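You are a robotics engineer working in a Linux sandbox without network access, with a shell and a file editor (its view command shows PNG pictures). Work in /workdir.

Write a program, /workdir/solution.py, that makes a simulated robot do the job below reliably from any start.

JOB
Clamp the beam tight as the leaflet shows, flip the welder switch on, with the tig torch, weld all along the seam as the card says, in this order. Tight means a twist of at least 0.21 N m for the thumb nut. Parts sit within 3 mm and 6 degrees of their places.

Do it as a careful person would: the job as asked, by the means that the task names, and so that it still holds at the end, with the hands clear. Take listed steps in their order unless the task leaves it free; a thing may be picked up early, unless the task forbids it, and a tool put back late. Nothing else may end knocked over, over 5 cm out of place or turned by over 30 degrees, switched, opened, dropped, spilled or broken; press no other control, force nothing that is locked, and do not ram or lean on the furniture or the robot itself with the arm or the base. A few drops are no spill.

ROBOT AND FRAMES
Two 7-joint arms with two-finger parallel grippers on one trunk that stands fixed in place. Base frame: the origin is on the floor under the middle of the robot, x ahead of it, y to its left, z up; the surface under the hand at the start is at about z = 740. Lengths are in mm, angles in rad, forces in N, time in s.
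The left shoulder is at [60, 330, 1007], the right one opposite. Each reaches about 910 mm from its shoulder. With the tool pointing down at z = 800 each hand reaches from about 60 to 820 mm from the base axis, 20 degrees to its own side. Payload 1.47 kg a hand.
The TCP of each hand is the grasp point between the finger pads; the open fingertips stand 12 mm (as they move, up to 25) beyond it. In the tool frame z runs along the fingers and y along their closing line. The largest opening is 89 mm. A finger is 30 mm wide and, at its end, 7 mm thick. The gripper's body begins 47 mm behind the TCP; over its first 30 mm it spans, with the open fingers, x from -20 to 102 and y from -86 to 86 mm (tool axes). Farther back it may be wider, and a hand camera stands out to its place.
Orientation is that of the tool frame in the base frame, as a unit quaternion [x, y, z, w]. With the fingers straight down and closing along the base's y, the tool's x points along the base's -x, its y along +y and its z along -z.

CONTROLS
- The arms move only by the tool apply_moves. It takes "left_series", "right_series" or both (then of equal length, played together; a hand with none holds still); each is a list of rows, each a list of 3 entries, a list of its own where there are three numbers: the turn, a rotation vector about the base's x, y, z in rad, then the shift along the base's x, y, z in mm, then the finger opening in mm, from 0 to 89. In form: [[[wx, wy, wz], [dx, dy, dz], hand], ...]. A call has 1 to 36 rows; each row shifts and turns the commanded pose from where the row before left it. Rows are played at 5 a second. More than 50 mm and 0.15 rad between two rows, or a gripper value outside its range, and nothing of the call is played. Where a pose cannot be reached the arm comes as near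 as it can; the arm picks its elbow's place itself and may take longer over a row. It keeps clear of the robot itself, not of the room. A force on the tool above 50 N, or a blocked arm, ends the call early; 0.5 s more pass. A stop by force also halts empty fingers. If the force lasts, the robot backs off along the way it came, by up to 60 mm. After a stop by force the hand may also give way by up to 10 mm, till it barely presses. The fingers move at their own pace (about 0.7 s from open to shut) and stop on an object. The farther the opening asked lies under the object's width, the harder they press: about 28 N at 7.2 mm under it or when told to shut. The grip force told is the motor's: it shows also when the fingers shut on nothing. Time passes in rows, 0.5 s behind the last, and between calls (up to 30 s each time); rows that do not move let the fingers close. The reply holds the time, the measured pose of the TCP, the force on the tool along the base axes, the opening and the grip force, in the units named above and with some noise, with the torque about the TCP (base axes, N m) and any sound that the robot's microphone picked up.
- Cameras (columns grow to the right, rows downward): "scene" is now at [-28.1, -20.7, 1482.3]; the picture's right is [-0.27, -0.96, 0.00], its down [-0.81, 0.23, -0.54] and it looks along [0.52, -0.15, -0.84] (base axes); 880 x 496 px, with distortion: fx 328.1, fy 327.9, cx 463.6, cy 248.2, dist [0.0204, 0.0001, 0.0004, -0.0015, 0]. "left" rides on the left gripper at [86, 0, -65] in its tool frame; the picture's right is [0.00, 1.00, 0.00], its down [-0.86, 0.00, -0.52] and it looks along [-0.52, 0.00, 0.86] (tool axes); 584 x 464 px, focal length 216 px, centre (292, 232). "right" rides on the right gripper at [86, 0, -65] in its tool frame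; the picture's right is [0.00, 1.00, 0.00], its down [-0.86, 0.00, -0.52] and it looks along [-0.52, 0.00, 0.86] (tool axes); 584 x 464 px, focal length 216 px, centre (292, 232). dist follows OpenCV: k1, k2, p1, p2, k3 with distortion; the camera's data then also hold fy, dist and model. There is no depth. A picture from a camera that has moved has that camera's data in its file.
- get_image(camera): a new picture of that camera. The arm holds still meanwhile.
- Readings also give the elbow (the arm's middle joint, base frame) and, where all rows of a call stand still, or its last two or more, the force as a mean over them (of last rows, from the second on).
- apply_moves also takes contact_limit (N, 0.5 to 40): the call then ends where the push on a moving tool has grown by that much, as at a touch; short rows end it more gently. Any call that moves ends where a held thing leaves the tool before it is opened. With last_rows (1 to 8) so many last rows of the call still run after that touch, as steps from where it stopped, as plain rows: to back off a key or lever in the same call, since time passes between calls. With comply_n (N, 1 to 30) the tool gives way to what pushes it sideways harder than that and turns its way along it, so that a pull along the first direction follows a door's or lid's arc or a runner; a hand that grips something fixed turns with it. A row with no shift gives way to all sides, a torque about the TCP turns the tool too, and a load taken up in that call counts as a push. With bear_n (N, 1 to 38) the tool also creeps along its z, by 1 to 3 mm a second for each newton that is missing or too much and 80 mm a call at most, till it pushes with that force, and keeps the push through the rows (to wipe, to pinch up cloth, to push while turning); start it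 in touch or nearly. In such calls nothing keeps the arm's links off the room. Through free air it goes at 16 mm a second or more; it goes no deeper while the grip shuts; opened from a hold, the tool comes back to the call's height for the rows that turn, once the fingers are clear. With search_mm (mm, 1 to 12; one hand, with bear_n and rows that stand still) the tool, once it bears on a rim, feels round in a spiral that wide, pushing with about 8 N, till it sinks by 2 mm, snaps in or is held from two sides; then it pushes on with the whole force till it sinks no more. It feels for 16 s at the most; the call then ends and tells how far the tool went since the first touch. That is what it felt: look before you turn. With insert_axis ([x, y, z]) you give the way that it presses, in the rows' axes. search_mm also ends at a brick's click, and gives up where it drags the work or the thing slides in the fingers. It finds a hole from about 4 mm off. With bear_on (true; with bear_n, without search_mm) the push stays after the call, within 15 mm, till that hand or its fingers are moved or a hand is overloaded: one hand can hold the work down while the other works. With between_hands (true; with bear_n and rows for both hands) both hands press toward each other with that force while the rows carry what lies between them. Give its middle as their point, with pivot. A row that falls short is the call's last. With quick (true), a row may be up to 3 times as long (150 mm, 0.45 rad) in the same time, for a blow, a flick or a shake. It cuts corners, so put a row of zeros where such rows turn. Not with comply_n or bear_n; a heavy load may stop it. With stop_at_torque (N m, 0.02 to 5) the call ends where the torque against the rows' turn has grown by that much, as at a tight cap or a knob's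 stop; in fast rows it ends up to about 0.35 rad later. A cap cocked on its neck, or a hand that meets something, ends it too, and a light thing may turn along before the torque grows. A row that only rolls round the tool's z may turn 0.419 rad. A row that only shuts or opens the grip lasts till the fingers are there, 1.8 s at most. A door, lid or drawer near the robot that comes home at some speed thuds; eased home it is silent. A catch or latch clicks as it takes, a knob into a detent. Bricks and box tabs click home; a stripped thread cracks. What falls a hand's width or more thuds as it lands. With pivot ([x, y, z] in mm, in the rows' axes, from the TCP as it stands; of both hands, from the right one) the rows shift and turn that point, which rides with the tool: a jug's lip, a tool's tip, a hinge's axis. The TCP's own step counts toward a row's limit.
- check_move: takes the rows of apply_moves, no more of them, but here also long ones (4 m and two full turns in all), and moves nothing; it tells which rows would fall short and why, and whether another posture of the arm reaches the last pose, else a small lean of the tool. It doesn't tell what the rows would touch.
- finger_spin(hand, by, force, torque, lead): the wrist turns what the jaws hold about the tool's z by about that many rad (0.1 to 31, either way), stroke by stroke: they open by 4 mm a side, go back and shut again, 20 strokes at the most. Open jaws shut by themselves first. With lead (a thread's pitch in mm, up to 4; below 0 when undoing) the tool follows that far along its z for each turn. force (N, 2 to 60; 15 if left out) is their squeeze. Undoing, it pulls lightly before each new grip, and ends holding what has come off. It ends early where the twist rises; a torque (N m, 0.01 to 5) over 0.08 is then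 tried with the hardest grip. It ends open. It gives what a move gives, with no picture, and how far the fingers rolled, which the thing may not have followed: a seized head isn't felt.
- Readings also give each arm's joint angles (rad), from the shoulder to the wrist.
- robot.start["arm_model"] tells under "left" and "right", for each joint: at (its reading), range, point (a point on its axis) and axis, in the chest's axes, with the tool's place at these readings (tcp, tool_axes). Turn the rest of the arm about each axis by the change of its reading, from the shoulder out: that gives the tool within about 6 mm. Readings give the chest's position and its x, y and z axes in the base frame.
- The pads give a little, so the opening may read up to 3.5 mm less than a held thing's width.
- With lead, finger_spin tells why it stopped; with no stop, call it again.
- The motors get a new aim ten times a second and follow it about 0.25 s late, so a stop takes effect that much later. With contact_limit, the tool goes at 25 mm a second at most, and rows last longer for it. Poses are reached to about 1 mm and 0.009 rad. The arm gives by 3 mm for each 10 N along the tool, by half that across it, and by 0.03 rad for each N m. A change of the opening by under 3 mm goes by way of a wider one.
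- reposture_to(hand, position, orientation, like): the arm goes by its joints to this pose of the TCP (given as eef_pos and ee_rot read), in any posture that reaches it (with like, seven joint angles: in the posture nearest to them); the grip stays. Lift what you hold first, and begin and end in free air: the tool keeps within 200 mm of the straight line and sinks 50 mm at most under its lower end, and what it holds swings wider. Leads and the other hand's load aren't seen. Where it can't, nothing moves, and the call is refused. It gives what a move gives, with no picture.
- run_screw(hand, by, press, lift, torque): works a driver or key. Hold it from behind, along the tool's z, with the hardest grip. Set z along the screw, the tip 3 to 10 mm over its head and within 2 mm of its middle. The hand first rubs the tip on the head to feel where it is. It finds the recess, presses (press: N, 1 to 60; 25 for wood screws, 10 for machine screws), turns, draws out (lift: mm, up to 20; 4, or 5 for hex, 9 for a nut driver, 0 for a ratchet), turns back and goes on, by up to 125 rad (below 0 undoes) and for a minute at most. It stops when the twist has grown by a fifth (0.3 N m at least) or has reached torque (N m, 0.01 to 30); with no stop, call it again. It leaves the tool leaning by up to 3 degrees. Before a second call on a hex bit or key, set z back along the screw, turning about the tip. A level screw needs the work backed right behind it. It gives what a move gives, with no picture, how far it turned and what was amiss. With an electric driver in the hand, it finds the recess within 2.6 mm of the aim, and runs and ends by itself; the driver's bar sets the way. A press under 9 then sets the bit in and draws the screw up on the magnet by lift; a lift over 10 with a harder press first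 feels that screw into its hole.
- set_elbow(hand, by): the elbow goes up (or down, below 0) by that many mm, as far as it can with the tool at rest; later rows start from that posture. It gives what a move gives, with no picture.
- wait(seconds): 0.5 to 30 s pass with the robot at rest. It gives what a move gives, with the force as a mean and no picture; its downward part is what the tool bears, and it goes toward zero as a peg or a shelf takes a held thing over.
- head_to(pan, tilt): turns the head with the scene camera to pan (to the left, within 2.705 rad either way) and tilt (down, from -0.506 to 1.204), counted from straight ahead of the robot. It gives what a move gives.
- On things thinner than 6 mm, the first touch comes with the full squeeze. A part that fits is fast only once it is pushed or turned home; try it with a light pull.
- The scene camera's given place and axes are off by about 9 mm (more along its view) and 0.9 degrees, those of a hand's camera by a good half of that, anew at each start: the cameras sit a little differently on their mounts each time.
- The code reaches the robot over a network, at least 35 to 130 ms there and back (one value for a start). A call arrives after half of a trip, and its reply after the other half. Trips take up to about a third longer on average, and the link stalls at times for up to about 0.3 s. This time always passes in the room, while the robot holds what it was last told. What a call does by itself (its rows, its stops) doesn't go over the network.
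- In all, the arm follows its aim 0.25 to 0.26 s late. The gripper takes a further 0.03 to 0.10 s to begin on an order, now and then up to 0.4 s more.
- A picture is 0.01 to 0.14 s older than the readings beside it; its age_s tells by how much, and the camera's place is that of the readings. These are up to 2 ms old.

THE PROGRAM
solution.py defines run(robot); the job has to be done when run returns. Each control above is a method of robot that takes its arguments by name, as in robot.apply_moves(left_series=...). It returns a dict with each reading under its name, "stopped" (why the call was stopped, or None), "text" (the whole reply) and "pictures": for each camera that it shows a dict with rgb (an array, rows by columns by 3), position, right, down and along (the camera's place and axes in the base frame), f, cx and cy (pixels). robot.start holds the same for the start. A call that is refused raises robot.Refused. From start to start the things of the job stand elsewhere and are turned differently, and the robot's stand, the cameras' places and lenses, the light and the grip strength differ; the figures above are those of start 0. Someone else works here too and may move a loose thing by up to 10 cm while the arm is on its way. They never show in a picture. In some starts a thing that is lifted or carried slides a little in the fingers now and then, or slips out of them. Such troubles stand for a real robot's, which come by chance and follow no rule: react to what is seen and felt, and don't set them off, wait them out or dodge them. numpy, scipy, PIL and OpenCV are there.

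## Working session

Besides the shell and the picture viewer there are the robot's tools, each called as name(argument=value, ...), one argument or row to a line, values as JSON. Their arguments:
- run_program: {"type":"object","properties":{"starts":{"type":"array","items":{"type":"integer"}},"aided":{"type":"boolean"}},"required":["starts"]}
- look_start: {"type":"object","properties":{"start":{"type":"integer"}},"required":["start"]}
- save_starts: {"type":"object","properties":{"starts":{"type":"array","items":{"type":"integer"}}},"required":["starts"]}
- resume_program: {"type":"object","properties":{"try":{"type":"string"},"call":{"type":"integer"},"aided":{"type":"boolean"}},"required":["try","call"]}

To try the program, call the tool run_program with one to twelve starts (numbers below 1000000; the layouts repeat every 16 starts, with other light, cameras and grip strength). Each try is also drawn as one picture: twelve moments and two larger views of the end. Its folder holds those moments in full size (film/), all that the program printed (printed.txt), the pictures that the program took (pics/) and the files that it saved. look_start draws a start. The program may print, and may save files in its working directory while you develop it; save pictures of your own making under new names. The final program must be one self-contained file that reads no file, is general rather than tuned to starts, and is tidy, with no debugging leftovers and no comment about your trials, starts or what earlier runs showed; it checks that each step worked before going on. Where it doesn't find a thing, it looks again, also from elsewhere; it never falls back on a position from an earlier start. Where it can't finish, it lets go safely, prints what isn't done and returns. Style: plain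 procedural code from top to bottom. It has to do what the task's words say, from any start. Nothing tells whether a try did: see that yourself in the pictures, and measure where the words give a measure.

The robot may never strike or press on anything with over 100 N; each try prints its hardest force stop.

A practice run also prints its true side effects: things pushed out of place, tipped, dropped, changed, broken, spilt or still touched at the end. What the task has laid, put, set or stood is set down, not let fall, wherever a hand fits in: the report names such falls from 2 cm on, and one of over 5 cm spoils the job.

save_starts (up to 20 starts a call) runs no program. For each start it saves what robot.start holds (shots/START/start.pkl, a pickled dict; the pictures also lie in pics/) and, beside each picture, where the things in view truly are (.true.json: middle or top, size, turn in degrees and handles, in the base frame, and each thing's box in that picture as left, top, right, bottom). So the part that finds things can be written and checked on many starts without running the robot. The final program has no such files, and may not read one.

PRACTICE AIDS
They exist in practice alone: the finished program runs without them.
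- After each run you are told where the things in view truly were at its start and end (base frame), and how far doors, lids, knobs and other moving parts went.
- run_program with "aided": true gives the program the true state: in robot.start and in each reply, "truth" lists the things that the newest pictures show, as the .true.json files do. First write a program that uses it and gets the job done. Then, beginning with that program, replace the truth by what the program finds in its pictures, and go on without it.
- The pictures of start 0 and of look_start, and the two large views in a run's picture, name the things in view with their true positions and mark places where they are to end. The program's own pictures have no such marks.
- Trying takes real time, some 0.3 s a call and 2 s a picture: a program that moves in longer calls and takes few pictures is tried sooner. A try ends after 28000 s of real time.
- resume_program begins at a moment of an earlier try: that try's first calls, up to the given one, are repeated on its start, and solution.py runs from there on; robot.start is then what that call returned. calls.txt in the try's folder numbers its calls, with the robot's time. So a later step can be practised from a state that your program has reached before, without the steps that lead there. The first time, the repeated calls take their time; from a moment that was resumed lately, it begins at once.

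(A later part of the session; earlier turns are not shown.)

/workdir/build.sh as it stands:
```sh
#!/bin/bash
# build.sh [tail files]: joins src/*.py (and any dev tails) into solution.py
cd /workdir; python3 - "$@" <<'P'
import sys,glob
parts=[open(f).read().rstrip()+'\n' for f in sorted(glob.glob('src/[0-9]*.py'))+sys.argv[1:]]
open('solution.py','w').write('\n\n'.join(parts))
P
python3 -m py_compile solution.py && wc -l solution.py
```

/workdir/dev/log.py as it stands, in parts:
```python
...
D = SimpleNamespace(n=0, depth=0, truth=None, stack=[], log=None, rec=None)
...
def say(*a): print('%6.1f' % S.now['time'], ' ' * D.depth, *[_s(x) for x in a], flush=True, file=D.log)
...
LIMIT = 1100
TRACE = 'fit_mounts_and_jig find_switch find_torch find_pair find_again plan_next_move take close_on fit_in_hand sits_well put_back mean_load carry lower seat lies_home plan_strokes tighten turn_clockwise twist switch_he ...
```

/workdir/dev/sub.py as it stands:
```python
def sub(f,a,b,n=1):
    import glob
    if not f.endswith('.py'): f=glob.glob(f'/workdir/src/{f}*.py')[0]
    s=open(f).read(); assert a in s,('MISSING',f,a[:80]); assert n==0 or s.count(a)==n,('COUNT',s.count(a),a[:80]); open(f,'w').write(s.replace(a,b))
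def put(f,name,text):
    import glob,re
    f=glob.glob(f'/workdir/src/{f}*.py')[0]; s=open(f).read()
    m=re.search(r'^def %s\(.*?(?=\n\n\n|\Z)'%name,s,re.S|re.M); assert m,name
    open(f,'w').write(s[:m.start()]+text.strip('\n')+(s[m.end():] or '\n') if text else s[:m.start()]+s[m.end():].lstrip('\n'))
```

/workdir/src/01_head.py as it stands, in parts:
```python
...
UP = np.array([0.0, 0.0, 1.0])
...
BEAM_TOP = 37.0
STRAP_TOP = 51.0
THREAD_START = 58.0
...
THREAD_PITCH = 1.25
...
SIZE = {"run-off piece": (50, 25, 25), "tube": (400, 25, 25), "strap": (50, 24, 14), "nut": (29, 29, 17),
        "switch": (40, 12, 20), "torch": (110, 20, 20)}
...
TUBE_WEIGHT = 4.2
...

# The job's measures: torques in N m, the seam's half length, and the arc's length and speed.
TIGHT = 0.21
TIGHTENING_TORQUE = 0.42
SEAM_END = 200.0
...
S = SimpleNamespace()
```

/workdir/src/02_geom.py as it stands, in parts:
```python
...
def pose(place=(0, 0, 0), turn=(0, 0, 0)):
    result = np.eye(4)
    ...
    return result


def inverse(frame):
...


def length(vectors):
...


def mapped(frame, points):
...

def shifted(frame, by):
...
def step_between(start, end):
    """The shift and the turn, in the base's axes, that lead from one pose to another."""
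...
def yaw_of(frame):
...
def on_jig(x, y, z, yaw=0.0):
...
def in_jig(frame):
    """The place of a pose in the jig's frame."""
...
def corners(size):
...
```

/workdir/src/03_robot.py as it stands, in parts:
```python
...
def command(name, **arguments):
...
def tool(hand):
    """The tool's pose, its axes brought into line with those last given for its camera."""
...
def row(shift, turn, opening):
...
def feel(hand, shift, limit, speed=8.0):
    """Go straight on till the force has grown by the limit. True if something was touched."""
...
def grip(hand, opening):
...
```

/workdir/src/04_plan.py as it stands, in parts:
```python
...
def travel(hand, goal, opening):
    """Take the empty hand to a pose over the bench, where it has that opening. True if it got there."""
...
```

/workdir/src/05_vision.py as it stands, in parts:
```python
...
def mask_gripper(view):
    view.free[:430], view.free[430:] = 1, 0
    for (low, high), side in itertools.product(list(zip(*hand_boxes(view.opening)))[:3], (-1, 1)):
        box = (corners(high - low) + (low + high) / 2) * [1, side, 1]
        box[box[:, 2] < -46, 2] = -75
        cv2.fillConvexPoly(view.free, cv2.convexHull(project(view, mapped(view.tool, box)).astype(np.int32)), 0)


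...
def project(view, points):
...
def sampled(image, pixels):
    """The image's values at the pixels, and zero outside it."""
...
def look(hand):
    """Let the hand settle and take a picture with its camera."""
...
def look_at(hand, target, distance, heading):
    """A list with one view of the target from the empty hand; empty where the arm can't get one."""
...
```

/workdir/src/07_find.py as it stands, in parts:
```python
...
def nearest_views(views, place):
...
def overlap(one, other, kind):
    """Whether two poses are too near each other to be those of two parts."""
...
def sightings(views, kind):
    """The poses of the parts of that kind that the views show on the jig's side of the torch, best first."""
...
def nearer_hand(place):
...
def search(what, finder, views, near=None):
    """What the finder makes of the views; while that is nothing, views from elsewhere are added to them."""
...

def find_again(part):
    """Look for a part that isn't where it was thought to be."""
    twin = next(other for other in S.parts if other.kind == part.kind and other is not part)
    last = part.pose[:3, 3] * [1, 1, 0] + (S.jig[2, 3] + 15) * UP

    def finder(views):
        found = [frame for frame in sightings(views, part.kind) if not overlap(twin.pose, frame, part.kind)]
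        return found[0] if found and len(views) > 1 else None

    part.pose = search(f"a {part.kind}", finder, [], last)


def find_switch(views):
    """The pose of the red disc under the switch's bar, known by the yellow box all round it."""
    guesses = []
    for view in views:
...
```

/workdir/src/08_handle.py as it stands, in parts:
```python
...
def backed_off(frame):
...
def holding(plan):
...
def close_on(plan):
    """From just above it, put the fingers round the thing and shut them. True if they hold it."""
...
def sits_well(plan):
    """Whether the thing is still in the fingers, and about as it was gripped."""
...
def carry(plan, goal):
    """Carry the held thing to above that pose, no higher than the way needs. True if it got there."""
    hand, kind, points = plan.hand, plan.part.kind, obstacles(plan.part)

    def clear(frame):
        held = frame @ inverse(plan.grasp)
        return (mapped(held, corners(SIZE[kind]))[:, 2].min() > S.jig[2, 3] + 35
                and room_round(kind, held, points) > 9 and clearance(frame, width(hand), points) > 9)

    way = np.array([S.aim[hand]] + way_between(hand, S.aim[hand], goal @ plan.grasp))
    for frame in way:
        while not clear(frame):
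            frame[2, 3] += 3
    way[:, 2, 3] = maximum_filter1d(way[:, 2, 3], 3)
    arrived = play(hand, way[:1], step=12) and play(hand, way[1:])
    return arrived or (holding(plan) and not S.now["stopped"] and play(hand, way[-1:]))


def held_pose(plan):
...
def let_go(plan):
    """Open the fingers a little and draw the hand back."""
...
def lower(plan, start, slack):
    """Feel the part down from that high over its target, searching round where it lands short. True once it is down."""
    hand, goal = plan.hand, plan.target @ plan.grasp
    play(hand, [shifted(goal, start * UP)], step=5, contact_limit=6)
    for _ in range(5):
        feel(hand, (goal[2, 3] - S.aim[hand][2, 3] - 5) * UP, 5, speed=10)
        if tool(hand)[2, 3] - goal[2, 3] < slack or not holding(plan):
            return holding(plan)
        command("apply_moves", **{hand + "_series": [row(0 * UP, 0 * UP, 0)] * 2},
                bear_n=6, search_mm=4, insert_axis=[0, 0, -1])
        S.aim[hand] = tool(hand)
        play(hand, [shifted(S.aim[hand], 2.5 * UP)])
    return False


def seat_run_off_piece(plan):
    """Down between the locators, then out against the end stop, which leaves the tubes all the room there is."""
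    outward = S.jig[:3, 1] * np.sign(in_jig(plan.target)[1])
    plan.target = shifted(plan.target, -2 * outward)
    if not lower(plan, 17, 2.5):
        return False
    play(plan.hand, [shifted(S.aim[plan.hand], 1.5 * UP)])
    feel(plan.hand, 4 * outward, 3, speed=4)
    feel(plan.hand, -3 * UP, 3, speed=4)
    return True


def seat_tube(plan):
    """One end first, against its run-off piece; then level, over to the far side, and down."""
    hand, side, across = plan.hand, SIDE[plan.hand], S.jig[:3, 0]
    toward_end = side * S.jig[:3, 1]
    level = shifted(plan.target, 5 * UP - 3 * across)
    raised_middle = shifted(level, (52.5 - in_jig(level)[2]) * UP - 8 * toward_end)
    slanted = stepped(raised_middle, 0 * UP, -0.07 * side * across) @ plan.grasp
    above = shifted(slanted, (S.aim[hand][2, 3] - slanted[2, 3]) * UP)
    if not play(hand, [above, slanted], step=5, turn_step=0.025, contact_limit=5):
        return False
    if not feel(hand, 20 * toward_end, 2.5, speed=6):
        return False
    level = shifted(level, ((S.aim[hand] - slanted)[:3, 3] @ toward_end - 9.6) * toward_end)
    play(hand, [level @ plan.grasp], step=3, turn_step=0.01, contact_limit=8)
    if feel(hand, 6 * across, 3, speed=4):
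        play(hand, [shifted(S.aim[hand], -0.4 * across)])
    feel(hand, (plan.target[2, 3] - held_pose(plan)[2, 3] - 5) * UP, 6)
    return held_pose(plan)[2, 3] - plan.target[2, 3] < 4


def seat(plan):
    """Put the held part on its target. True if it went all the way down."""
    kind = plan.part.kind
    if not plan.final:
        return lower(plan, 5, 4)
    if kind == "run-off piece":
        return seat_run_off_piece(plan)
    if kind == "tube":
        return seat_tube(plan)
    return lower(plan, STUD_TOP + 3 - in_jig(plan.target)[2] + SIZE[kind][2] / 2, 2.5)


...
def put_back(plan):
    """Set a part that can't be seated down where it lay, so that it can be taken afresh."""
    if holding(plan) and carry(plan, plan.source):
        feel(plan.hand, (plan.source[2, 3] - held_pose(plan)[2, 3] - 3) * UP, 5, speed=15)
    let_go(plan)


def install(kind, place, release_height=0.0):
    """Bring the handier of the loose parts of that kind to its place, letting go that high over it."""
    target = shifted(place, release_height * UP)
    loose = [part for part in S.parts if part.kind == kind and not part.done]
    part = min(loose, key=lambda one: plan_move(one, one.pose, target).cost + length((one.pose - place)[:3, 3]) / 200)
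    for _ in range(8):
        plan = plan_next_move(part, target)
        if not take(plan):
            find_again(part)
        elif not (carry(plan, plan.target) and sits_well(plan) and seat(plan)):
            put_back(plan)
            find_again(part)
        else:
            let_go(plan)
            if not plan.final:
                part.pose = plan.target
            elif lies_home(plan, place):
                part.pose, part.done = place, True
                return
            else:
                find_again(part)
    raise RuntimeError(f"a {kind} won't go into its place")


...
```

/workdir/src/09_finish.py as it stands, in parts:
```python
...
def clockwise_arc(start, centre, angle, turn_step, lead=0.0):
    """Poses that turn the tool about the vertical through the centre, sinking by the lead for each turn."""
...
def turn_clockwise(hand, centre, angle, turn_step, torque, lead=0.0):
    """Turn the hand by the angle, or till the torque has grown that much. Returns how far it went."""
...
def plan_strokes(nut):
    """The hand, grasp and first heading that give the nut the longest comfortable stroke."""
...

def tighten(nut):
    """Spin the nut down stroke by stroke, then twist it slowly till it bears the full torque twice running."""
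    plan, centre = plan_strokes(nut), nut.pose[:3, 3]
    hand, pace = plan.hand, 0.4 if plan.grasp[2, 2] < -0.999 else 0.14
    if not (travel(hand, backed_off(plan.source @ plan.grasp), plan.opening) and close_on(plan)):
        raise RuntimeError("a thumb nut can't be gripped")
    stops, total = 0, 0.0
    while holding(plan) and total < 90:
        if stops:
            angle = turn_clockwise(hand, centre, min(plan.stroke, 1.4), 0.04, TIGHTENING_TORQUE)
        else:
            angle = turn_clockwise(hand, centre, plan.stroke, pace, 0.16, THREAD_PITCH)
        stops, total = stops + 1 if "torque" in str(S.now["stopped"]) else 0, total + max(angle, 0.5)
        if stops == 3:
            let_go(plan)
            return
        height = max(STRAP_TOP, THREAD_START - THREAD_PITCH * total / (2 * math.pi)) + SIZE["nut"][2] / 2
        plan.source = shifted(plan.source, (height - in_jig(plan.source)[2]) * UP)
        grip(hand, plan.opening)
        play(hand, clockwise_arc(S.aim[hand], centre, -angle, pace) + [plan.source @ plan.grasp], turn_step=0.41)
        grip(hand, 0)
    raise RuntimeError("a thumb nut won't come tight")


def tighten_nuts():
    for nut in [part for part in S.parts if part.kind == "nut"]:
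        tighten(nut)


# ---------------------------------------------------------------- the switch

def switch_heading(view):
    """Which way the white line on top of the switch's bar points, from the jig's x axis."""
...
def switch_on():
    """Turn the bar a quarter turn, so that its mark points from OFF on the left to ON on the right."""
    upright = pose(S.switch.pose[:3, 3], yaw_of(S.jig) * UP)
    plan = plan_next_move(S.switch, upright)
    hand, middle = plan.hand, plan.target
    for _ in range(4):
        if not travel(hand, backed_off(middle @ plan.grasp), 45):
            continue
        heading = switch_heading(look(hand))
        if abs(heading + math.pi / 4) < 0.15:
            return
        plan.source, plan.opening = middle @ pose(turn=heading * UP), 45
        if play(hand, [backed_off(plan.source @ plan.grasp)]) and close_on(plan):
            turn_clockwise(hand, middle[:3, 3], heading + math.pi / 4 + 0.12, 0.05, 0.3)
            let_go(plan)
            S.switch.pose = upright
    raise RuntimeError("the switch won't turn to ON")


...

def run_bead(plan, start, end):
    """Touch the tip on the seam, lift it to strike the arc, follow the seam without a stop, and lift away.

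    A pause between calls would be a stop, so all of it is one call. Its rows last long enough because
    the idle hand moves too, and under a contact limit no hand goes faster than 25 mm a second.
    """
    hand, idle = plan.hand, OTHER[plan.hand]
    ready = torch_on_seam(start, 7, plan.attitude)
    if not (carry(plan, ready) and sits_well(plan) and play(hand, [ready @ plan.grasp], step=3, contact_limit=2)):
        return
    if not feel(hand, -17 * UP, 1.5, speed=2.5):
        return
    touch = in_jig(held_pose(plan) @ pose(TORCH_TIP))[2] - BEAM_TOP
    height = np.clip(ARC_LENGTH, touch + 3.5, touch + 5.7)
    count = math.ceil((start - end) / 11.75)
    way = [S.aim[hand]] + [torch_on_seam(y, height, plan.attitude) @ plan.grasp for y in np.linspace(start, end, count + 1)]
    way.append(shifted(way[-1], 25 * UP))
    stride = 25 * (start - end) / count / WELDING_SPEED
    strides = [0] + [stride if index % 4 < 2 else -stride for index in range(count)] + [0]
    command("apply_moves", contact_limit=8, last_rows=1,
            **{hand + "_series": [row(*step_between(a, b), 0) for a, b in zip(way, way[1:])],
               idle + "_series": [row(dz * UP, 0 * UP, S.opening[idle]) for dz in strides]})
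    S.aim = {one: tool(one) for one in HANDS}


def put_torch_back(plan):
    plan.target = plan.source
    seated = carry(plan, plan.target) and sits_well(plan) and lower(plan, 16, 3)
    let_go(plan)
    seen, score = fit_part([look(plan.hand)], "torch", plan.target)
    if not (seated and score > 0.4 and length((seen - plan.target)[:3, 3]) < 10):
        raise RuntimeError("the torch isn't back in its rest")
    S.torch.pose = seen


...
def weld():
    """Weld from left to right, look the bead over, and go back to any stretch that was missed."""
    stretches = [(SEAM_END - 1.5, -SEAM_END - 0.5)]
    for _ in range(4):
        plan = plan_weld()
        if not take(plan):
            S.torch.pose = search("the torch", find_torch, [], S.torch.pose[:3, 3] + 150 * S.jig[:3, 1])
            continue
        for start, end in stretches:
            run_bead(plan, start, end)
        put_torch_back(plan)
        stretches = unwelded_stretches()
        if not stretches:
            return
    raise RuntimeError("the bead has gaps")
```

```bash
cd /workdir/dev && cat > t.py <<'E'
from sub import *
put('08','fit_in_hand','')
put('08','mean_load','')
put('08','sits_well','''
def balanced(plan):
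    """Whether the held tube's weight hangs where its middle is thought to be."""
    torque = np.mean([command("wait", seconds=0.5)[plan.hand + "_wrist_torque"] for _ in range(4)], 0)
    middle = tool(plan.hand)[:3, 3] + 1000 * np.cross(torque, UP) / TUBE_WEIGHT
    return holding(plan) and abs((middle - held_pose(plan)[:3, 3]) @ held_pose(plan)[:3, 0]) < 9
''')
sub('08','''    if not play(hand, [above, slanted], step=5''','''    if not balanced(plan) or not play(hand, [above, slanted], step=5''')
sub('08','carry(plan, plan.target) and sits_well(plan) and seat(plan)','carry(plan, plan.target) and seat(plan)')
sub('08','''    arrived = play(hand, way[:1], step=12) and play(hand, way[1:])
    return arrived or (holding(plan) and not S.now["stopped"] and play(hand, way[-1:]))''','''    arrived = play(hand, way[:1], step=12) and play(hand, way[1:])
    return holding(plan) and (arrived or not S.now["stopped"] and play(hand, way[-1:]))''')
sub('08','''    for _ in range(5):
        feel(hand, (goal[2, 3] - S.aim[hand][2, 3] - 5) * UP, 5, speed=10)''','''    for _ in range(4):
        feel(hand, (goal[2, 3] - S.aim[hand][2, 3] - 9) * UP, 5, speed=10)''')
sub('08','lower(plan, 17, 2.5)','lower(plan, 17, 7)')
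sub('08','lower(plan, 5, 4)','lower(plan, 5, 8)')
sub('08','SIZE[kind][2] / 2, 2.5)','SIZE[kind][2] / 2, 4.5 if kind == "nut" else 8)')
sub('08','''held_pose(plan)[2, 3] - 5) * UP, 6)
    return held_pose(plan)[2, 3] - plan.target[2, 3] < 4''','''held_pose(plan)[2, 3] - 5) * UP, 6)
    return held_pose(plan)[2, 3] - plan.target[2, 3] < 7''')
sub('08','held_pose(plan)[2, 3] - 3) * UP, 5, speed=15','held_pose(plan)[2, 3] - 9) * UP, 5, speed=15')
put('07','find_again','''
def find_again(part):
    """Look for a part that isn't where it was thought to be, with its twin blanked out of the views."""
    twin = next(other for other in S.parts if other.kind == part.kind and other is not part)
    last = part.pose[:3, 3] * [1, 1, 0] + (S.jig[2, 3] + 15) * UP

    def finder(views):
        blank_out(views[-1], mapped(twin.pose, corners(SIZE[part.kind])))
        found = sightings(views, part.kind) if len(views) > 1 else []
        found = [frame for frame in found if not overlap(twin.pose, frame, part.kind)
                 and length(frame[:3, 3] - last) < 130 * len(views)]
        return min(found, key=lambda frame: length(frame[:3, 3] - last), default=None)

    part.pose = search(f"a {part.kind}", finder, [], last)
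''')
sub('05','''        cv2.fillConvexPoly(view.free, cv2.convexHull(project(view, mapped(view.tool, box)).astype(np.int32)), 0)
''','''        blank_out(view, mapped(view.tool, box))


def blank_out(view, points):
    cv2.fillConvexPoly(view.free, cv2.convexHull(project(view, points).astype(np.int32)), 0)
''')
put('09','tighten','''
def tighten(nut):
    """Spin the nut down stroke by stroke, then twist it slowly till it bears the torque twice running.

    Where the pads slide round the nut before that, the torque is eased, but never below the least allowed.
    """
    plan, centre = plan_strokes(nut), nut.pose[:3, 3]
    hand, pace = plan.hand, 0.4 if plan.grasp[2, 2] < -0.999 else 0.14
    if not (travel(hand, backed_off(plan.source @ plan.grasp), plan.opening) and close_on(plan)):
        raise RuntimeError("a thumb nut can't be gripped")
    stops, total, torque = 0, 0.0, FULL_TORQUE
    while holding(plan) and total < 60:
        if stops:
            angle = turn_clockwise(hand, centre, min(plan.stroke, 1.4), 0.04, torque)
        else:
            angle = turn_clockwise(hand, centre, plan.stroke, pace, 0.16, THREAD_PITCH)
        total += max(angle, 0.3)
        if "torque" in str(S.now["stopped"]):
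            stops += 1
        elif stops:
            stops, torque = 0, max(LEAST_TORQUE, 0.85 * torque)
        if stops == 3:
            break
        height = max(STRAP_TOP, THREAD_START - THREAD_PITCH * total / (2 * math.pi)) + SIZE["nut"][2] / 2
        plan.source = shifted(plan.source, (height - in_jig(plan.source)[2]) * UP)
        grip(hand, plan.opening)
        play(hand, clockwise_arc(S.aim[hand], centre, -angle, pace) + [plan.source @ plan.grasp], turn_step=0.41)
        grip(hand, 0)
    let_go(plan)
    if stops < 3 or THREAD_PITCH * total / (2 * math.pi) < (THREAD_START - STRAP_TOP) / 2:
        raise RuntimeError("a thumb nut won't come down tight")
''')
sub('01','''TIGHT = 0.21
TIGHTENING_TORQUE = 0.42''','''FULL_TORQUE = 0.42
LEAST_TORQUE = 0.27''')
sub('01',"# The job's measures: torques in N m, the seam's half length, and the arc's length and speed.","# The job's measures: torques in N m (tight is 0.21), the seam's half length, and the arc's length and speed.")
sub('09','''def run_bead(''','''def handle_end(plan):
    """Where along the held torch its camera sees the handle's rear edge, a step from dark to lighter."""
    view, along = look(plan.hand), np.arange(-68, -40, 0.25)
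    points = mapped(view.tool @ inverse(plan.grasp), [[(x, y, 9) for y in range(-4, 5)] for x in along])
    shade = sampled(view.rgb, project(view, points)).mean((1, 2))
    return along[gaussian_filter1d(shade, 4, order=1, mode="nearest").argmax()]


def carry_torch(plan, goal):
    """Carry the torch to above that pose, and allow for how far it slid along the fingers. True if it got there."""
    if not carry(plan, goal):
        return False
    slide = handle_end(plan) - plan.handle_end
    if abs(slide) > 3:
        plan.grasp = pose((-slide, 0, 0)) @ plan.grasp
    return holding(plan)


def run_bead(''')
sub('09','carry(plan, ready) and sits_well(plan) and','carry_torch(plan, ready) and')
sub('09','carry(plan, plan.target) and sits_well(plan) and lower(plan, 16, 3)','carry_torch(plan, plan.target) and lower(plan, 16, 7)')
sub('09','touch + 3.5, touch + 5.7','touch + 4.6, touch + 5.7')
sub('09','''        for start, end in stretches:
''','''        plan.handle_end = handle_end(plan)
        for start, end in stretches:
''')
put('09','unwelded_stretches','''
def bead_width(views, y):
    """How wide the bright, copper-coloured band on the seam is at that place, judged against the tubes beside it."""
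    points = mapped(S.jig, [[(x, y + dy, BEAM_TOP) for dy in range(-3, 4)] for x in np.arange(-12, 12, 0.3)])
    showing = nearest_views(views, points.mean((0, 1)))
    if not showing:
        raise RuntimeError("the bead can't be looked over")
    profile = sampled(showing[0].rgb, project(showing[0], points)).mean(1)
    red, _, blue = (profile[20:60] / (1 + np.median(np.r_[profile[:18], profile[-18:]], 0))).T
    return 0.3 * ((red > 0.6) & (red > 1.18 * blue)).sum()


def unwelded_stretches():
    """The stretches of the seam, each from its left end to its right, where the bead is thin or missing."""
    views = []
    for y in (-135, 0, 135):
        target = on_jig(0, y, BEAM_TOP)[:3, 3]
        views += look_at(nearer_hand(target), target, 170, yaw_of(S.jig) + math.pi)
    widths = np.array([bead_width(views, y) for y in np.arange(SEAM_END - 5, -SEAM_END, -10)])
    wanting = widths < np.clip(0.5 * np.percentile(widths, 85), 1.6, 2.6)
    return (SEAM_END - 10 * np.flatnonzero(np.diff(np.r_[0, wanting, 0]))).reshape(-1, 2).tolist()
''')
sub('09','stretches = [(SEAM_END - 1.5, -SEAM_END - 0.5)]','stretches = [(SEAM_END, -SEAM_END)]')
sub('09','run_bead(plan, start, end)\n        put','run_bead(plan, start - 1.5, end - 0.5)\n        put')
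E
python3 t.py && sed -i "s/fit_in_hand sits_well put_back mean_load/balanced handle_end put_back/; s/turn_clockwise twist //; s/^LIMIT = .*/LIMIT = 1300/" log.py && cat > drop.py <<'E'
_play = play
DROP = SimpleNamespace(rng=None, done=[])
def play(hand, poses, **k):
    if D.stack and D.stack[-1] == 'carry' and len(poses) > 1 and sum(p is S.held.part for p in DROP.done) < DROPS.get(S.held.part.kind, 0):
        DROP.rng = DROP.rng or np.random.default_rng(int(abs(sum(S.now['left_wrist_force']) * 1000 + S.now['time'] * 10)))
        DROP.done.append(S.held.part)
        way = [S.aim[hand]] + list(poses) + [poses[-1]] * 5
        i = int(DROP.rng.integers(0, len(poses) + 1))
        rows = [row(*step_between(a, b), 0 if j < i else 50) for j, (a, b) in enumerate(zip(way[:i + 5], way[1:]))]
        command("apply_moves", **{hand + "_series": rows[:36]})
        S.aim[hand] = tool(hand)
        command("wait", seconds=1.0)
        say('DROP', S.held.part.kind, i, len(poses), held_pose(S.held))
        return False
    return _play(hand, poses, **k)
DROPS = {'run-off piece': 1, 'tube': 1, 'strap': 1, 'nut': 1}
E
cd .. && ./build.sh dev/log.py
```

```text
1527 solution.py
```

run_program(
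  starts=[3,5,7,8,12,13,14,15,16,18,25,26],
  aided=true,
)

```text
start 3: the program ran to its end; ended at 803 s after 408 calls; force stops 0; side effects: none; picture: runs/014_start3/film.png
truly, at the start (base frame, mm): long box tube middle [445.0, 58.0, 752.0], turned 89.0 degrees; run-off piece middle [672.0, 522.0, 752.0], turned 73.0 degrees; clamp strap middle [609.0, 449.0, 747.0], turned -126.0 degrees; long box tube middle [533.0, 73.0, 752.0], turned -83.0 degrees; run-off piece middle [539.0, 313.0, 752.0], turned 162.0 degrees; clamp strap middle [476.0, 566.0, 747.0], turned -144.0 degrees; thumb nut middle [470.0, 379.0, 748.0], turned 7.0 degrees; thumb nut middle [564.0, 535.0, 748.0], turned 113.0 degrees; welder switch middle [600.0, -310.0, 791.0], turned to 0.0 degrees (shut 0.0, open 90.0); tig torch middle [574.0, -195.0, 804.0], turned 0.0 degrees; beam jig middle [665.0, 130.0, 772.0], turned -90.0 degrees
truly, at the end (base frame, mm): long box tube middle [653.0, 130.0, 764.0], turned 90.0 degrees; run-off piece middle [665.0, 344.0, 764.0], turned 0.0 degrees; clamp strap middle [707.0, 129.0, 784.0], turned -90.0 degrees; long box tube middle [678.0, 131.0, 764.0], turned -90.0 degrees; run-off piece middle [665.0, -84.0, 764.0], turned 0.0 degrees; clamp strap middle [623.0, 130.0, 784.0], turned -90.0 degrees; thumb nut middle [707.0, 130.0, 799.0], turned -27.0 degrees; thumb nut middle [623.0, 130.0, 799.0], turned 83.0 degrees; welder switch middle [600.0, -310.0, 791.0], turned to 90.0 degrees (shut 0.0, open 90.0); tig torch middle [569.0, -196.0, 804.0], turned 0.0 degrees; beam jig middle [665.0, 130.0, 772.0], turned -90.0 degrees
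truly, parts that move: welder switch turns from 0 (shut) to 90 (open) degrees: 0 at the start, 0 to 90 on the way, 90 at the end
The beam is clamped tight, the welder is on and the seam is welded.
END robot time 802.6 calls 408 views 50 real 1033 wall 18:08:27

start 5: the program ran to its end; ended at 645 s after 338 calls; force stops 0; side effects: none; picture: runs/014_start5/film.png
truly, at the start (base frame, mm): long box tube middle [274.0, 31.0, 752.0], turned -98.0 degrees; run-off piece middle [582.0, 352.0, 752.0], turned 175.0 degrees; clamp strap middle [398.0, 354.0, 747.0], turned 11.0 degrees; long box tube middle [360.0, 30.0, 752.0], turned 92.0 degrees; run-off piece middle [486.0, 343.0, 752.0], turned 155.0 degrees; clamp strap middle [307.0, 367.0, 747.0], turned -109.0 degrees; thumb nut middle [564.0, 517.0, 748.0], turned 64.0 degrees; thumb nut middle [550.0, 421.0, 748.0], turned 40.0 degrees; welder switch middle [400.0, -410.0, 791.0], turned to 0.0 degrees (shut 0.0, open 90.0); tig torch middle [374.0, -295.0, 804.0], turned 0.0 degrees; beam jig middle [465.0, 30.0, 772.0], turned -90.0 degrees
truly, at the end (base frame, mm): long box tube middle [478.0, 31.0, 764.0], turned -90.0 degrees; run-off piece middle [465.0, 244.0, 764.0], turned 180.0 degrees; clamp strap middle [507.0, 30.0, 784.0], turned 90.0 degrees; long box tube middle [452.0, 31.0, 764.0], turned 90.0 degrees; run-off piece middle [466.0, -183.0, 764.0], turned 180.0 degrees; clamp strap middle [423.0, 30.0, 784.0], turned -90.0 degrees; thumb nut middle [423.0, 30.0, 799.0], turned 33.0 degrees; thumb nut middle [507.0, 30.0, 799.0], turned 5.0 degrees; welder switch middle [400.0, -410.0, 791.0], turned to 90.0 degrees (shut 0.0, open 90.0); tig torch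 middle [374.0, -295.0, 804.0], turned 0.0 degrees; beam jig middle [465.0, 30.0, 772.0], turned -90.0 degrees
truly, parts that move: welder switch turns from 0 (shut) to 90 (open) degrees: 0 at the start, 0 to 90 on the way, 90 at the end
The beam is clamped tight, the welder is on and the seam is welded.
END robot time 644.9 calls 338 views 39 real 867 wall 18:04:34

start 7: the program ran to its end; ended at 666 s after 346 calls; force stops 0; side effects: none; picture: runs/014_start7/film.png
truly, at the start (base frame, mm): long box tube middle [333.0, -249.0, 752.0], turned -94.0 degrees; run-off piece middle [433.0, 260.0, 752.0], turned 88.0 degrees; clamp strap middle [389.0, 172.0, 747.0], turned 159.0 degrees; long box tube middle [398.0, -212.0, 752.0], turned -87.0 degrees; run-off piece middle [452.0, 146.0, 752.0], turned 120.0 degrees; clamp strap middle [683.0, 23.0, 747.0], turned -113.0 degrees; thumb nut middle [551.0, 239.0, 748.0], turned -147.0 degrees; thumb nut middle [619.0, 58.0, 748.0], turned -95.0 degrees; welder switch middle [450.0, -660.0, 791.0], turned to 0.0 degrees (shut 0.0, open 90.0); tig torch middle [424.0, -545.0, 804.0], turned 0.0 degrees; beam jig middle [515.0, -220.0, 772.0], turned -90.0 degrees; tig lead middle [675.0, -576.0, 755.0]
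truly, at the end (base frame, mm): long box tube middle [502.0, -221.0, 764.0], turned -90.0 degrees; run-off piece middle [514.0, -6.0, 764.0], turned 0.0 degrees; clamp strap middle [473.0, -220.0, 784.0], turned 90.0 degrees; long box tube middle [528.0, -221.0, 764.0], turned -90.0 degrees; run-off piece middle [515.0, -433.0, 764.0], turned -180.0 degrees; clamp strap middle [558.0, -220.0, 784.0], turned -90.0 degrees; thumb nut middle [473.0, -220.0, 799.0], turned 122.0 degrees; thumb nut middle [557.0, -220.0, 799.0], turned -128.0 degrees; welder switch middle [450.0, -660.0, 791.0], turned to 90.0 degrees (shut 0.0, open 90.0); tig torch middle [424.0, -546.0, 804.0], turned 0.0 degrees; beam jig middle [515.0, -220.0, 772.0], turned -90.0 degrees
truly, parts that move: welder switch turns from 0 (shut) to 90 (open) degrees: 0 at the start, 0 to 90 on the way, 90 at the end
The beam is clamped tight, the welder is on and the seam is welded.
END robot time 665.7 calls 346 views 39 real 842 wall 18:05:12

start 8: the program ran to its end; ended at 659 s after 347 calls; force stops 0; side effects: none; picture: runs/014_start8/film.png
truly, at the start (base frame, mm): long box tube middle [356.0, -65.0, 752.0], turned -97.0 degrees; run-off piece middle [416.0, 302.0, 752.0], turned -18.0 degrees; clamp strap middle [370.0, 365.0, 747.0], turned 166.0 degrees; long box tube middle [426.0, -203.0, 752.0], turned 89.0 degrees; run-off piece middle [610.0, 206.0, 752.0], turned -104.0 degrees; clamp strap middle [478.0, 189.0, 747.0], turned 23.0 degrees; thumb nut middle [376.0, 211.0, 748.0], turned -150.0 degrees; thumb nut middle [306.0, 232.0, 748.0], turned -94.0 degrees; welder switch middle [450.0, -560.0, 791.0], turned to 0.0 degrees (shut 0.0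, open 90.0); tig torch middle [424.0, -445.0, 804.0], turned 0.0 degrees; beam jig middle [515.0, -120.0, 772.0], turned -90.0 degrees
truly, at the end (base frame, mm): long box tube middle [528.0, -119.0, 764.0], turned -90.0 degrees; run-off piece middle [515.0, 94.0, 764.0], turned 0.0 degrees; clamp strap middle [473.0, -120.0, 784.0], turned 90.0 degrees; long box tube middle [503.0, -119.0, 764.0], turned 90.0 degrees; run-off piece middle [516.0, -333.0, 764.0], turned 0.0 degrees; clamp strap middle [557.0, -120.0, 784.0], turned 90.0 degrees; thumb nut middle [557.0, -120.0, 799.0], turned 177.0 degrees; thumb nut middle [473.0, -120.0, 799.0], turned -144.0 degrees; welder switch middle [450.0, -560.0, 791.0], turned to 90.0 degrees (shut 0.0, open 90.0); tig torch middle [424.0, -445.0, 804.0], turned 0.0 degrees; beam jig middle [515.0, -120.0, 772.0], turned -90.0 degrees
truly, parts that move: welder switch turns from 0 (shut) to 90 (open) degrees: 0 at the start, 0 to 90 on the way, 90 at the end
The beam is clamped tight, the welder is on and the seam is welded.
END robot time 659.2 calls 347 views 39 real 876 wall 18:04:44

start 12: the program ran to its end; ended at 1023 s after 541 calls; force stops 0; side effects: none; picture: runs/014_start12/film.png
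truly, at the start (base frame, mm): long box tube middle [588.0, -12.0, 752.0], turned 88.0 degrees; run-off piece middle [878.0, 197.0, 752.0], turned -51.0 degrees; clamp strap middle [698.0, 325.0, 747.0], turned -79.0 degrees; long box tube middle [648.0, 27.0, 752.0], turned -89.0 degrees; run-off piece middle [563.0, 380.0, 752.0], turned 138.0 degrees; clamp strap middle [580.0, 233.0, 747.0], turned -136.0 degrees; thumb nut middle [770.0, 317.0, 748.0], turned 113.0 degrees; thumb nut middle [617.0, 482.0, 748.0], turned 53.0 degrees; welder switch middle [700.0, -410.0, 791.0], turned to 0.0 degrees (shut 0.0, open 90.0); tig torch middle [674.0, -295.0, 804.0], turned 0.0 degrees; beam jig middle [765.0, 30.0, 772.0], turned -90.0 degrees
truly, at the end (base frame, mm): long box tube middle [752.0, 31.0, 764.0], turned 90.0 degrees; run-off piece middle [766.0, 244.0, 764.0], turned 0.0 degrees; clamp strap middle [724.0, 30.0, 784.0], turned -90.0 degrees; long box tube middle [778.0, 31.0, 764.0], turned -90.0 degrees; run-off piece middle [764.0, -184.0, 764.0], turned 0.0 degrees; clamp strap middle [807.0, 29.0, 784.0], turned 90.0 degrees; thumb nut middle [807.0, 30.0, 799.0], turned 110.0 degrees; thumb nut middle [723.0, 30.0, 799.0], turned -3.0 degrees; welder switch middle [700.0, -410.0, 791.0], turned to 90.0 degrees (shut 0.0, open 90.0); tig torch middle [675.0, -295.0, 804.0], turned 0.0 degrees; beam jig middle [765.0, 30.0, 772.0], turned -90.0 degrees
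truly, parts that move: welder switch turns from 0 (shut) to 90 (open) degrees: 0 at the start, 0 to 90 on the way, 90 at the end
The beam is clamped tight, the welder is on and the seam is welded.
END robot time 1022.5 calls 541 views 41 real 1216 wall 18:10:24

start 13: the program ran to its end; ended at 947 s after 518 calls; force stops 0; side effects: none; picture: runs/014_start13/film.png
truly, at the start (base frame, mm): long box tube middle [317.0, -187.0, 752.0], turned -89.0 degrees; run-off piece middle [368.0, 173.0, 752.0], turned 177.0 degrees; clamp strap middle [380.0, 372.0, 747.0], turned 68.0 degrees; long box tube middle [390.0, -164.0, 752.0], turned -90.0 degrees; run-off piece middle [589.0, 253.0, 752.0], turned -67.0 degrees; clamp strap middle [648.0, -22.0, 747.0], turned 12.0 degrees; thumb nut middle [601.0, 324.0, 748.0], turned 131.0 degrees; thumb nut middle [486.0, 372.0, 748.0], turned -53.0 degrees; welder switch middle [450.0, -560.0, 791.0], turned to 0.0 degrees (shut 0.0, open 90.0); tig torch middle [424.0, -445.0, 804.0], turned 0.0 degrees; beam jig middle [515.0, -120.0, 772.0], turned -90.0 degrees; tig lead middle [675.0, -476.0, 755.0]
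truly, at the end (base frame, mm): long box tube middle [502.0, -119.0, 764.0], turned -90.0 degrees; run-off piece middle [516.0, -333.0, 764.0], turned 180.0 degrees; clamp strap middle [474.0, -119.0, 784.0], turned 90.0 degrees; long box tube middle [528.0, -119.0, 764.0], turned -90.0 degrees; run-off piece middle [515.0, 94.0, 764.0], turned 0.0 degrees; clamp strap middle [556.0, -120.0, 784.0], turned 90.0 degrees; thumb nut middle [557.0, -120.0, 799.0], turned 100.0 degrees; thumb nut middle [473.0, -120.0, 799.0], turned -103.0 degrees; welder switch middle [450.0, -560.0, 791.0], turned to 90.0 degrees (shut 0.0, open 90.0); tig torch middle [422.0, -446.0, 804.0], turned 0.0 degrees; beam jig middle [515.0, -120.0, 772.0], turned -90.0 degrees
truly, parts that move: welder switch turns from 0 (shut) to 90 (open) degrees: 0 at the start, 0 to 90 on the way, 90 at the end
Stopped because the bead has gaps. Not done: welding the seam.
END robot time 946.6 calls 518 views 71 real 1187 wall 18:10:58

start 14: the program ran to its end; ended at 640 s after 340 calls; force stops 0; side effects: none; picture: runs/014_start14/film.png
truly, at the start (base frame, mm): long box tube middle [307.0, 86.0, 752.0], turned -89.0 degrees; run-off piece middle [332.0, 442.0, 752.0], turned -2.0 degrees; clamp strap middle [511.0, 416.0, 747.0], turned 105.0 degrees; long box tube middle [389.0, 31.0, 752.0], turned -86.0 degrees; run-off piece middle [370.0, 270.0, 752.0], turned 7.0 degrees; clamp strap middle [388.0, 381.0, 747.0], turned 94.0 degrees; thumb nut middle [469.0, 349.0, 748.0], turned -33.0 degrees; thumb nut middle [641.0, 369.0, 748.0], turned -132.0 degrees; welder switch middle [450.0, -410.0, 791.0], turned to 0.0 degrees (shut 0.0, open 90.0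); tig torch middle [424.0, -295.0, 804.0], turned 0.0 degrees; beam jig middle [515.0, 30.0, 772.0], turned -90.0 degrees; tig lead middle [675.0, -326.0, 755.0]
truly, at the end (base frame, mm): long box tube middle [503.0, 30.0, 764.0], turned -90.0 degrees; run-off piece middle [515.0, 244.0, 764.0], turned 0.0 degrees; clamp strap middle [558.0, 30.0, 784.0], turned 90.0 degrees; long box tube middle [528.0, 31.0, 764.0], turned -90.0 degrees; run-off piece middle [516.0, -183.0, 764.0], turned 0.0 degrees; clamp strap middle [473.0, 30.0, 784.0], turned 90.0 degrees; thumb nut middle [557.0, 30.0, 799.0], turned -68.0 degrees; thumb nut middle [473.0, 30.0, 799.0], turned -179.0 degrees; welder switch middle [450.0, -410.0, 791.0], turned to 90.0 degrees (shut 0.0, open 90.0); tig torch middle [422.0, -296.0, 804.0], turned 0.0 degrees; beam jig middle [515.0, 30.0, 772.0], turned -90.0 degrees
truly, parts that move: welder switch turns from 0 (shut) to 90 (open) degrees: 0 at the start, 0 to 90 on the way, 90 at the end
The beam is clamped tight, the welder is on and the seam is welded.
END robot time 640.2 calls 340 views 39 real 850 wall 18:04:46

start 15: the program ran to its end; ended at 640 s after 340 calls; force stops 0; side effects: none; picture: runs/014_start15/film.png
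truly, at the start (base frame, mm): long box tube middle [296.0, -89.0, 752.0], turned -92.0 degrees; run-off piece middle [579.0, 263.0, 752.0], turned -125.0 degrees; clamp strap middle [635.0, 359.0, 747.0], turned 59.0 degrees; long box tube middle [376.0, -84.0, 752.0], turned -92.0 degrees; run-off piece middle [312.0, 221.0, 752.0], turned 124.0 degrees; clamp strap middle [640.0, -55.0, 747.0], turned -138.0 degrees; thumb nut middle [435.0, 252.0, 748.0], turned 88.0 degrees; thumb nut middle [337.0, 299.0, 748.0], turned -87.0 degrees; welder switch middle [450.0, -560.0, 791.0], turned to 0.0 degrees (shut 0.0, open 90.0); tig torch middle [424.0, -445.0, 804.0], turned 0.0 degrees; beam jig middle [515.0, -120.0, 772.0], turned -90.0 degrees
truly, at the end (base frame, mm): long box tube middle [502.0, -119.0, 764.0], turned -90.0 degrees; run-off piece middle [515.0, 94.0, 764.0], turned -180.0 degrees; clamp strap middle [473.0, -119.0, 784.0], turned 90.0 degrees; long box tube middle [528.0, -119.0, 764.0], turned -90.0 degrees; run-off piece middle [516.0, -333.0, 764.0], turned -180.0 degrees; clamp strap middle [557.0, -120.0, 784.0], turned -90.0 degrees; thumb nut middle [557.0, -120.0, 799.0], turned 57.0 degrees; thumb nut middle [473.0, -120.0, 799.0], turned -118.0 degrees; welder switch middle [450.0, -560.0, 791.0], turned to 90.0 degrees (shut 0.0, open 90.0); tig torch middle [425.0, -444.0, 804.0], turned 0.0 degrees; beam jig middle [515.0, -120.0, 772.0], turned -90.0 degrees
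truly, parts that move: welder switch turns from 0 (shut) to 90 (open) degrees: 0 at the start, 0 to 90 on the way, 90 at the end
The beam is clamped tight, the welder is on and the seam is welded.
END robot time 639.5 calls 340 views 39 real 835 wall 18:05:08

start 16: the program ran to its end; ended at 937 s after 511 calls; force stops 0; side effects: none; picture: runs/014_start16/film.png
truly, at the start (base frame, mm): long box tube middle [343.0, -246.0, 752.0], turned -88.0 degrees; run-off piece middle [309.0, 52.0, 752.0], turned -35.0 degrees; clamp strap middle [584.0, 103.0, 747.0], turned -168.0 degrees; long box tube middle [416.0, -294.0, 752.0], turned 89.0 degrees; run-off piece middle [615.0, 285.0, 752.0], turned -124.0 degrees; clamp strap middle [355.0, 271.0, 747.0], turned 71.0 degrees; thumb nut middle [346.0, 122.0, 748.0], turned 21.0 degrees; thumb nut middle [496.0, 119.0, 748.0], turned 22.0 degrees; welder switch middle [450.0, -660.0, 791.0], turned to 0.0 degrees (shut 0.0, open 90.0); tig torch middle [424.0, -545.0, 804.0], turned 0.0 degrees; beam jig middle [515.0, -220.0, 772.0], turned -90.0 degrees; tig lead middle [675.0, -576.0, 755.0]
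truly, at the end (base frame, mm): long box tube middle [528.0, -219.0, 764.0], turned -90.0 degrees; run-off piece middle [516.0, -433.0, 764.0], turned 0.0 degrees; clamp strap middle [557.0, -220.0, 784.0], turned 90.0 degrees; long box tube middle [503.0, -220.0, 764.0], turned 90.0 degrees; run-off piece middle [516.0, -6.0, 764.0], turned -180.0 degrees; clamp strap middle [474.0, -220.0, 784.0], turned 90.0 degrees; thumb nut middle [473.0, -220.0, 799.0], turned -19.0 degrees; thumb nut middle [557.0, -220.0, 799.0], turned -13.0 degrees; welder switch middle [450.0, -660.0, 791.0], turned to 90.0 degrees (shut 0.0, open 90.0); tig torch middle [428.0, -545.0, 804.0], turned 0.0 degrees; beam jig middle [515.0, -220.0, 772.0], turned -90.0 degrees
truly, parts that move: welder switch turns from 0 (shut) to 90 (open) degrees: 0 at the start, 0 to 90 on the way, 90 at the end
The beam is clamped tight, the welder is on and the seam is welded.
END robot time 936.7 calls 511 views 63 real 1102 wall 18:08:57

start 18: the program ran to its end; ended at 670 s after 340 calls; force stops 0; side effects: none; picture: runs/014_start18/film.png
truly, at the start (base frame, mm): long box tube middle [319.0, -35.0, 752.0], turned -89.0 degrees; run-off piece middle [469.0, 366.0, 752.0], turned -96.0 degrees; clamp strap middle [346.0, 251.0, 747.0], turned 42.0 degrees; long box tube middle [389.0, -61.0, 752.0], turned -86.0 degrees; run-off piece middle [562.0, 271.0, 752.0], turned 153.0 degrees; clamp strap middle [475.0, 232.0, 747.0], turned 132.0 degrees; thumb nut middle [709.0, -73.0, 748.0], turned -123.0 degrees; thumb nut middle [625.0, 237.0, 748.0], turned -151.0 degrees; welder switch middle [450.0, -510.0, 791.0], turned to 0.0 degrees (shut 0.0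, open 90.0); tig torch middle [424.0, -395.0, 804.0], turned 0.0 degrees; beam jig middle [515.0, -70.0, 772.0], turned -90.0 degrees
truly, at the end (base frame, mm): long box tube middle [503.0, -69.0, 764.0], turned -90.0 degrees; run-off piece middle [514.0, 144.0, 764.0], turned 180.0 degrees; clamp strap middle [474.0, -70.0, 784.0], turned 90.0 degrees; long box tube middle [528.0, -69.0, 764.0], turned -90.0 degrees; run-off piece middle [516.0, -283.0, 764.0], turned 0.0 degrees; clamp strap middle [557.0, -70.0, 784.0], turned 90.0 degrees; thumb nut middle [473.0, -70.0, 799.0], turned -135.0 degrees; thumb nut middle [557.0, -70.0, 799.0], turned 167.0 degrees; welder switch middle [450.0, -510.0, 791.0], turned to 90.0 degrees (shut 0.0, open 90.0); tig torch middle [425.0, -395.0, 804.0], turned 0.0 degrees; beam jig middle [515.0, -70.0, 772.0], turned -90.0 degrees
truly, parts that move: welder switch turns from 0 (shut) to 90 (open) degrees: 0 at the start, 0 to 90 on the way, 90 at the end
The beam is clamped tight, the welder is on and the seam is welded.
END robot time 670.1 calls 340 views 39 real 877 wall 18:05:12

start 25: the program ran to its end; ended at 663 s after 356 calls; force stops 0; side effects: none; picture: runs/014_start25/film.png
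truly, at the start (base frame, mm): long box tube middle [375.0, -10.0, 752.0], turned -84.0 degrees; run-off piece middle [410.0, 260.0, 752.0], turned -163.0 degrees; clamp strap middle [531.0, 338.0, 747.0], turned 141.0 degrees; long box tube middle [455.0, 17.0, 752.0], turned -89.0 degrees; run-off piece middle [452.0, 505.0, 752.0], turned -167.0 degrees; clamp strap middle [463.0, 324.0, 747.0], turned -125.0 degrees; thumb nut middle [601.0, 345.0, 748.0], turned -1.0 degrees; thumb nut middle [581.0, 425.0, 748.0], turned -123.0 degrees; welder switch middle [500.0, -410.0, 791.0], turned to 0.0 degrees (shut 0.0, open 90.0); tig torch middle [474.0, -295.0, 804.0], turned 0.0 degrees; beam jig middle [565.0, 30.0, 772.0], turned -90.0 degrees
truly, at the end (base frame, mm): long box tube middle [553.0, 31.0, 764.0], turned -90.0 degrees; run-off piece middle [565.0, -183.0, 764.0], turned -180.0 degrees; clamp strap middle [608.0, 30.0, 784.0], turned 90.0 degrees; long box tube middle [578.0, 31.0, 764.0], turned -90.0 degrees; run-off piece middle [565.0, 244.0, 764.0], turned 180.0 degrees; clamp strap middle [524.0, 30.0, 784.0], turned -90.0 degrees; thumb nut middle [607.0, 30.0, 799.0], turned -50.0 degrees; thumb nut middle [523.0, 30.0, 799.0], turned 147.0 degrees; welder switch middle [500.0, -410.0, 791.0], turned to 90.0 degrees (shut 0.0, open 90.0); tig torch middle [475.0, -295.0, 804.0], turned 0.0 degrees; beam jig middle [565.0, 30.0, 772.0], turned -90.0 degrees
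truly, parts that move: welder switch turns from 0 (shut) to 90 (open) degrees: 0 at the start, 0 to 90 on the way, 90 at the end
The beam is clamped tight, the welder is on and the seam is welded.
END robot time 662.6 calls 356 views 39 real 869 wall 18:04:37

start 26: the program ran to its end; ended at 641 s after 347 calls; force stops 0; side effects: none; picture: runs/014_start26/film.png
truly, at the start (base frame, mm): long box tube middle [274.0, -21.0, 752.0], turned -84.0 degrees; run-off piece middle [447.0, 452.0, 752.0], turned -168.0 degrees; clamp strap middle [574.0, 267.0, 747.0], turned 159.0 degrees; long box tube middle [352.0, 56.0, 752.0], turned -87.0 degrees; run-off piece middle [259.0, 400.0, 752.0], turned -139.0 degrees; clamp strap middle [414.0, 360.0, 747.0], turned 134.0 degrees; thumb nut middle [543.0, 454.0, 748.0], turned 54.0 degrees; thumb nut middle [647.0, 102.0, 748.0], turned -61.0 degrees; welder switch middle [400.0, -410.0, 791.0], turned to 0.0 degrees (shut 0.0, open 90.0); tig torch middle [374.0, -295.0, 804.0], turned 0.0 degrees; beam jig middle [465.0, 30.0, 772.0], turned -90.0 degrees; tig lead middle [625.0, -326.0, 755.0]
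truly, at the end (base frame, mm): long box tube middle [453.0, 31.0, 764.0], turned -90.0 degrees; run-off piece middle [465.0, -183.0, 764.0], turned -180.0 degrees; clamp strap middle [507.0, 30.0, 784.0], turned -90.0 degrees; long box tube middle [478.0, 30.0, 764.0], turned -90.0 degrees; run-off piece middle [465.0, 244.0, 764.0], turned 180.0 degrees; clamp strap middle [423.0, 30.0, 784.0], turned 90.0 degrees; thumb nut middle [423.0, 30.0, 799.0], turned 22.0 degrees; thumb nut middle [507.0, 30.0, 799.0], turned -94.0 degrees; welder switch middle [400.0, -410.0, 791.0], turned to 90.0 degrees (shut 0.0, open 90.0); tig torch middle [374.0, -295.0, 804.0], turned 0.0 degrees; beam jig middle [465.0, 30.0, 772.0], turned -90.0 degrees
truly, parts that move: welder switch turns from 0 (shut) to 90 (open) degrees: 0 at the start, 0 to 90 on the way, 90 at the end
The beam is clamped tight, the welder is on and the seam is welded.
END robot time 641.1 calls 347 views 41 real 844 wall 18:04:39
```

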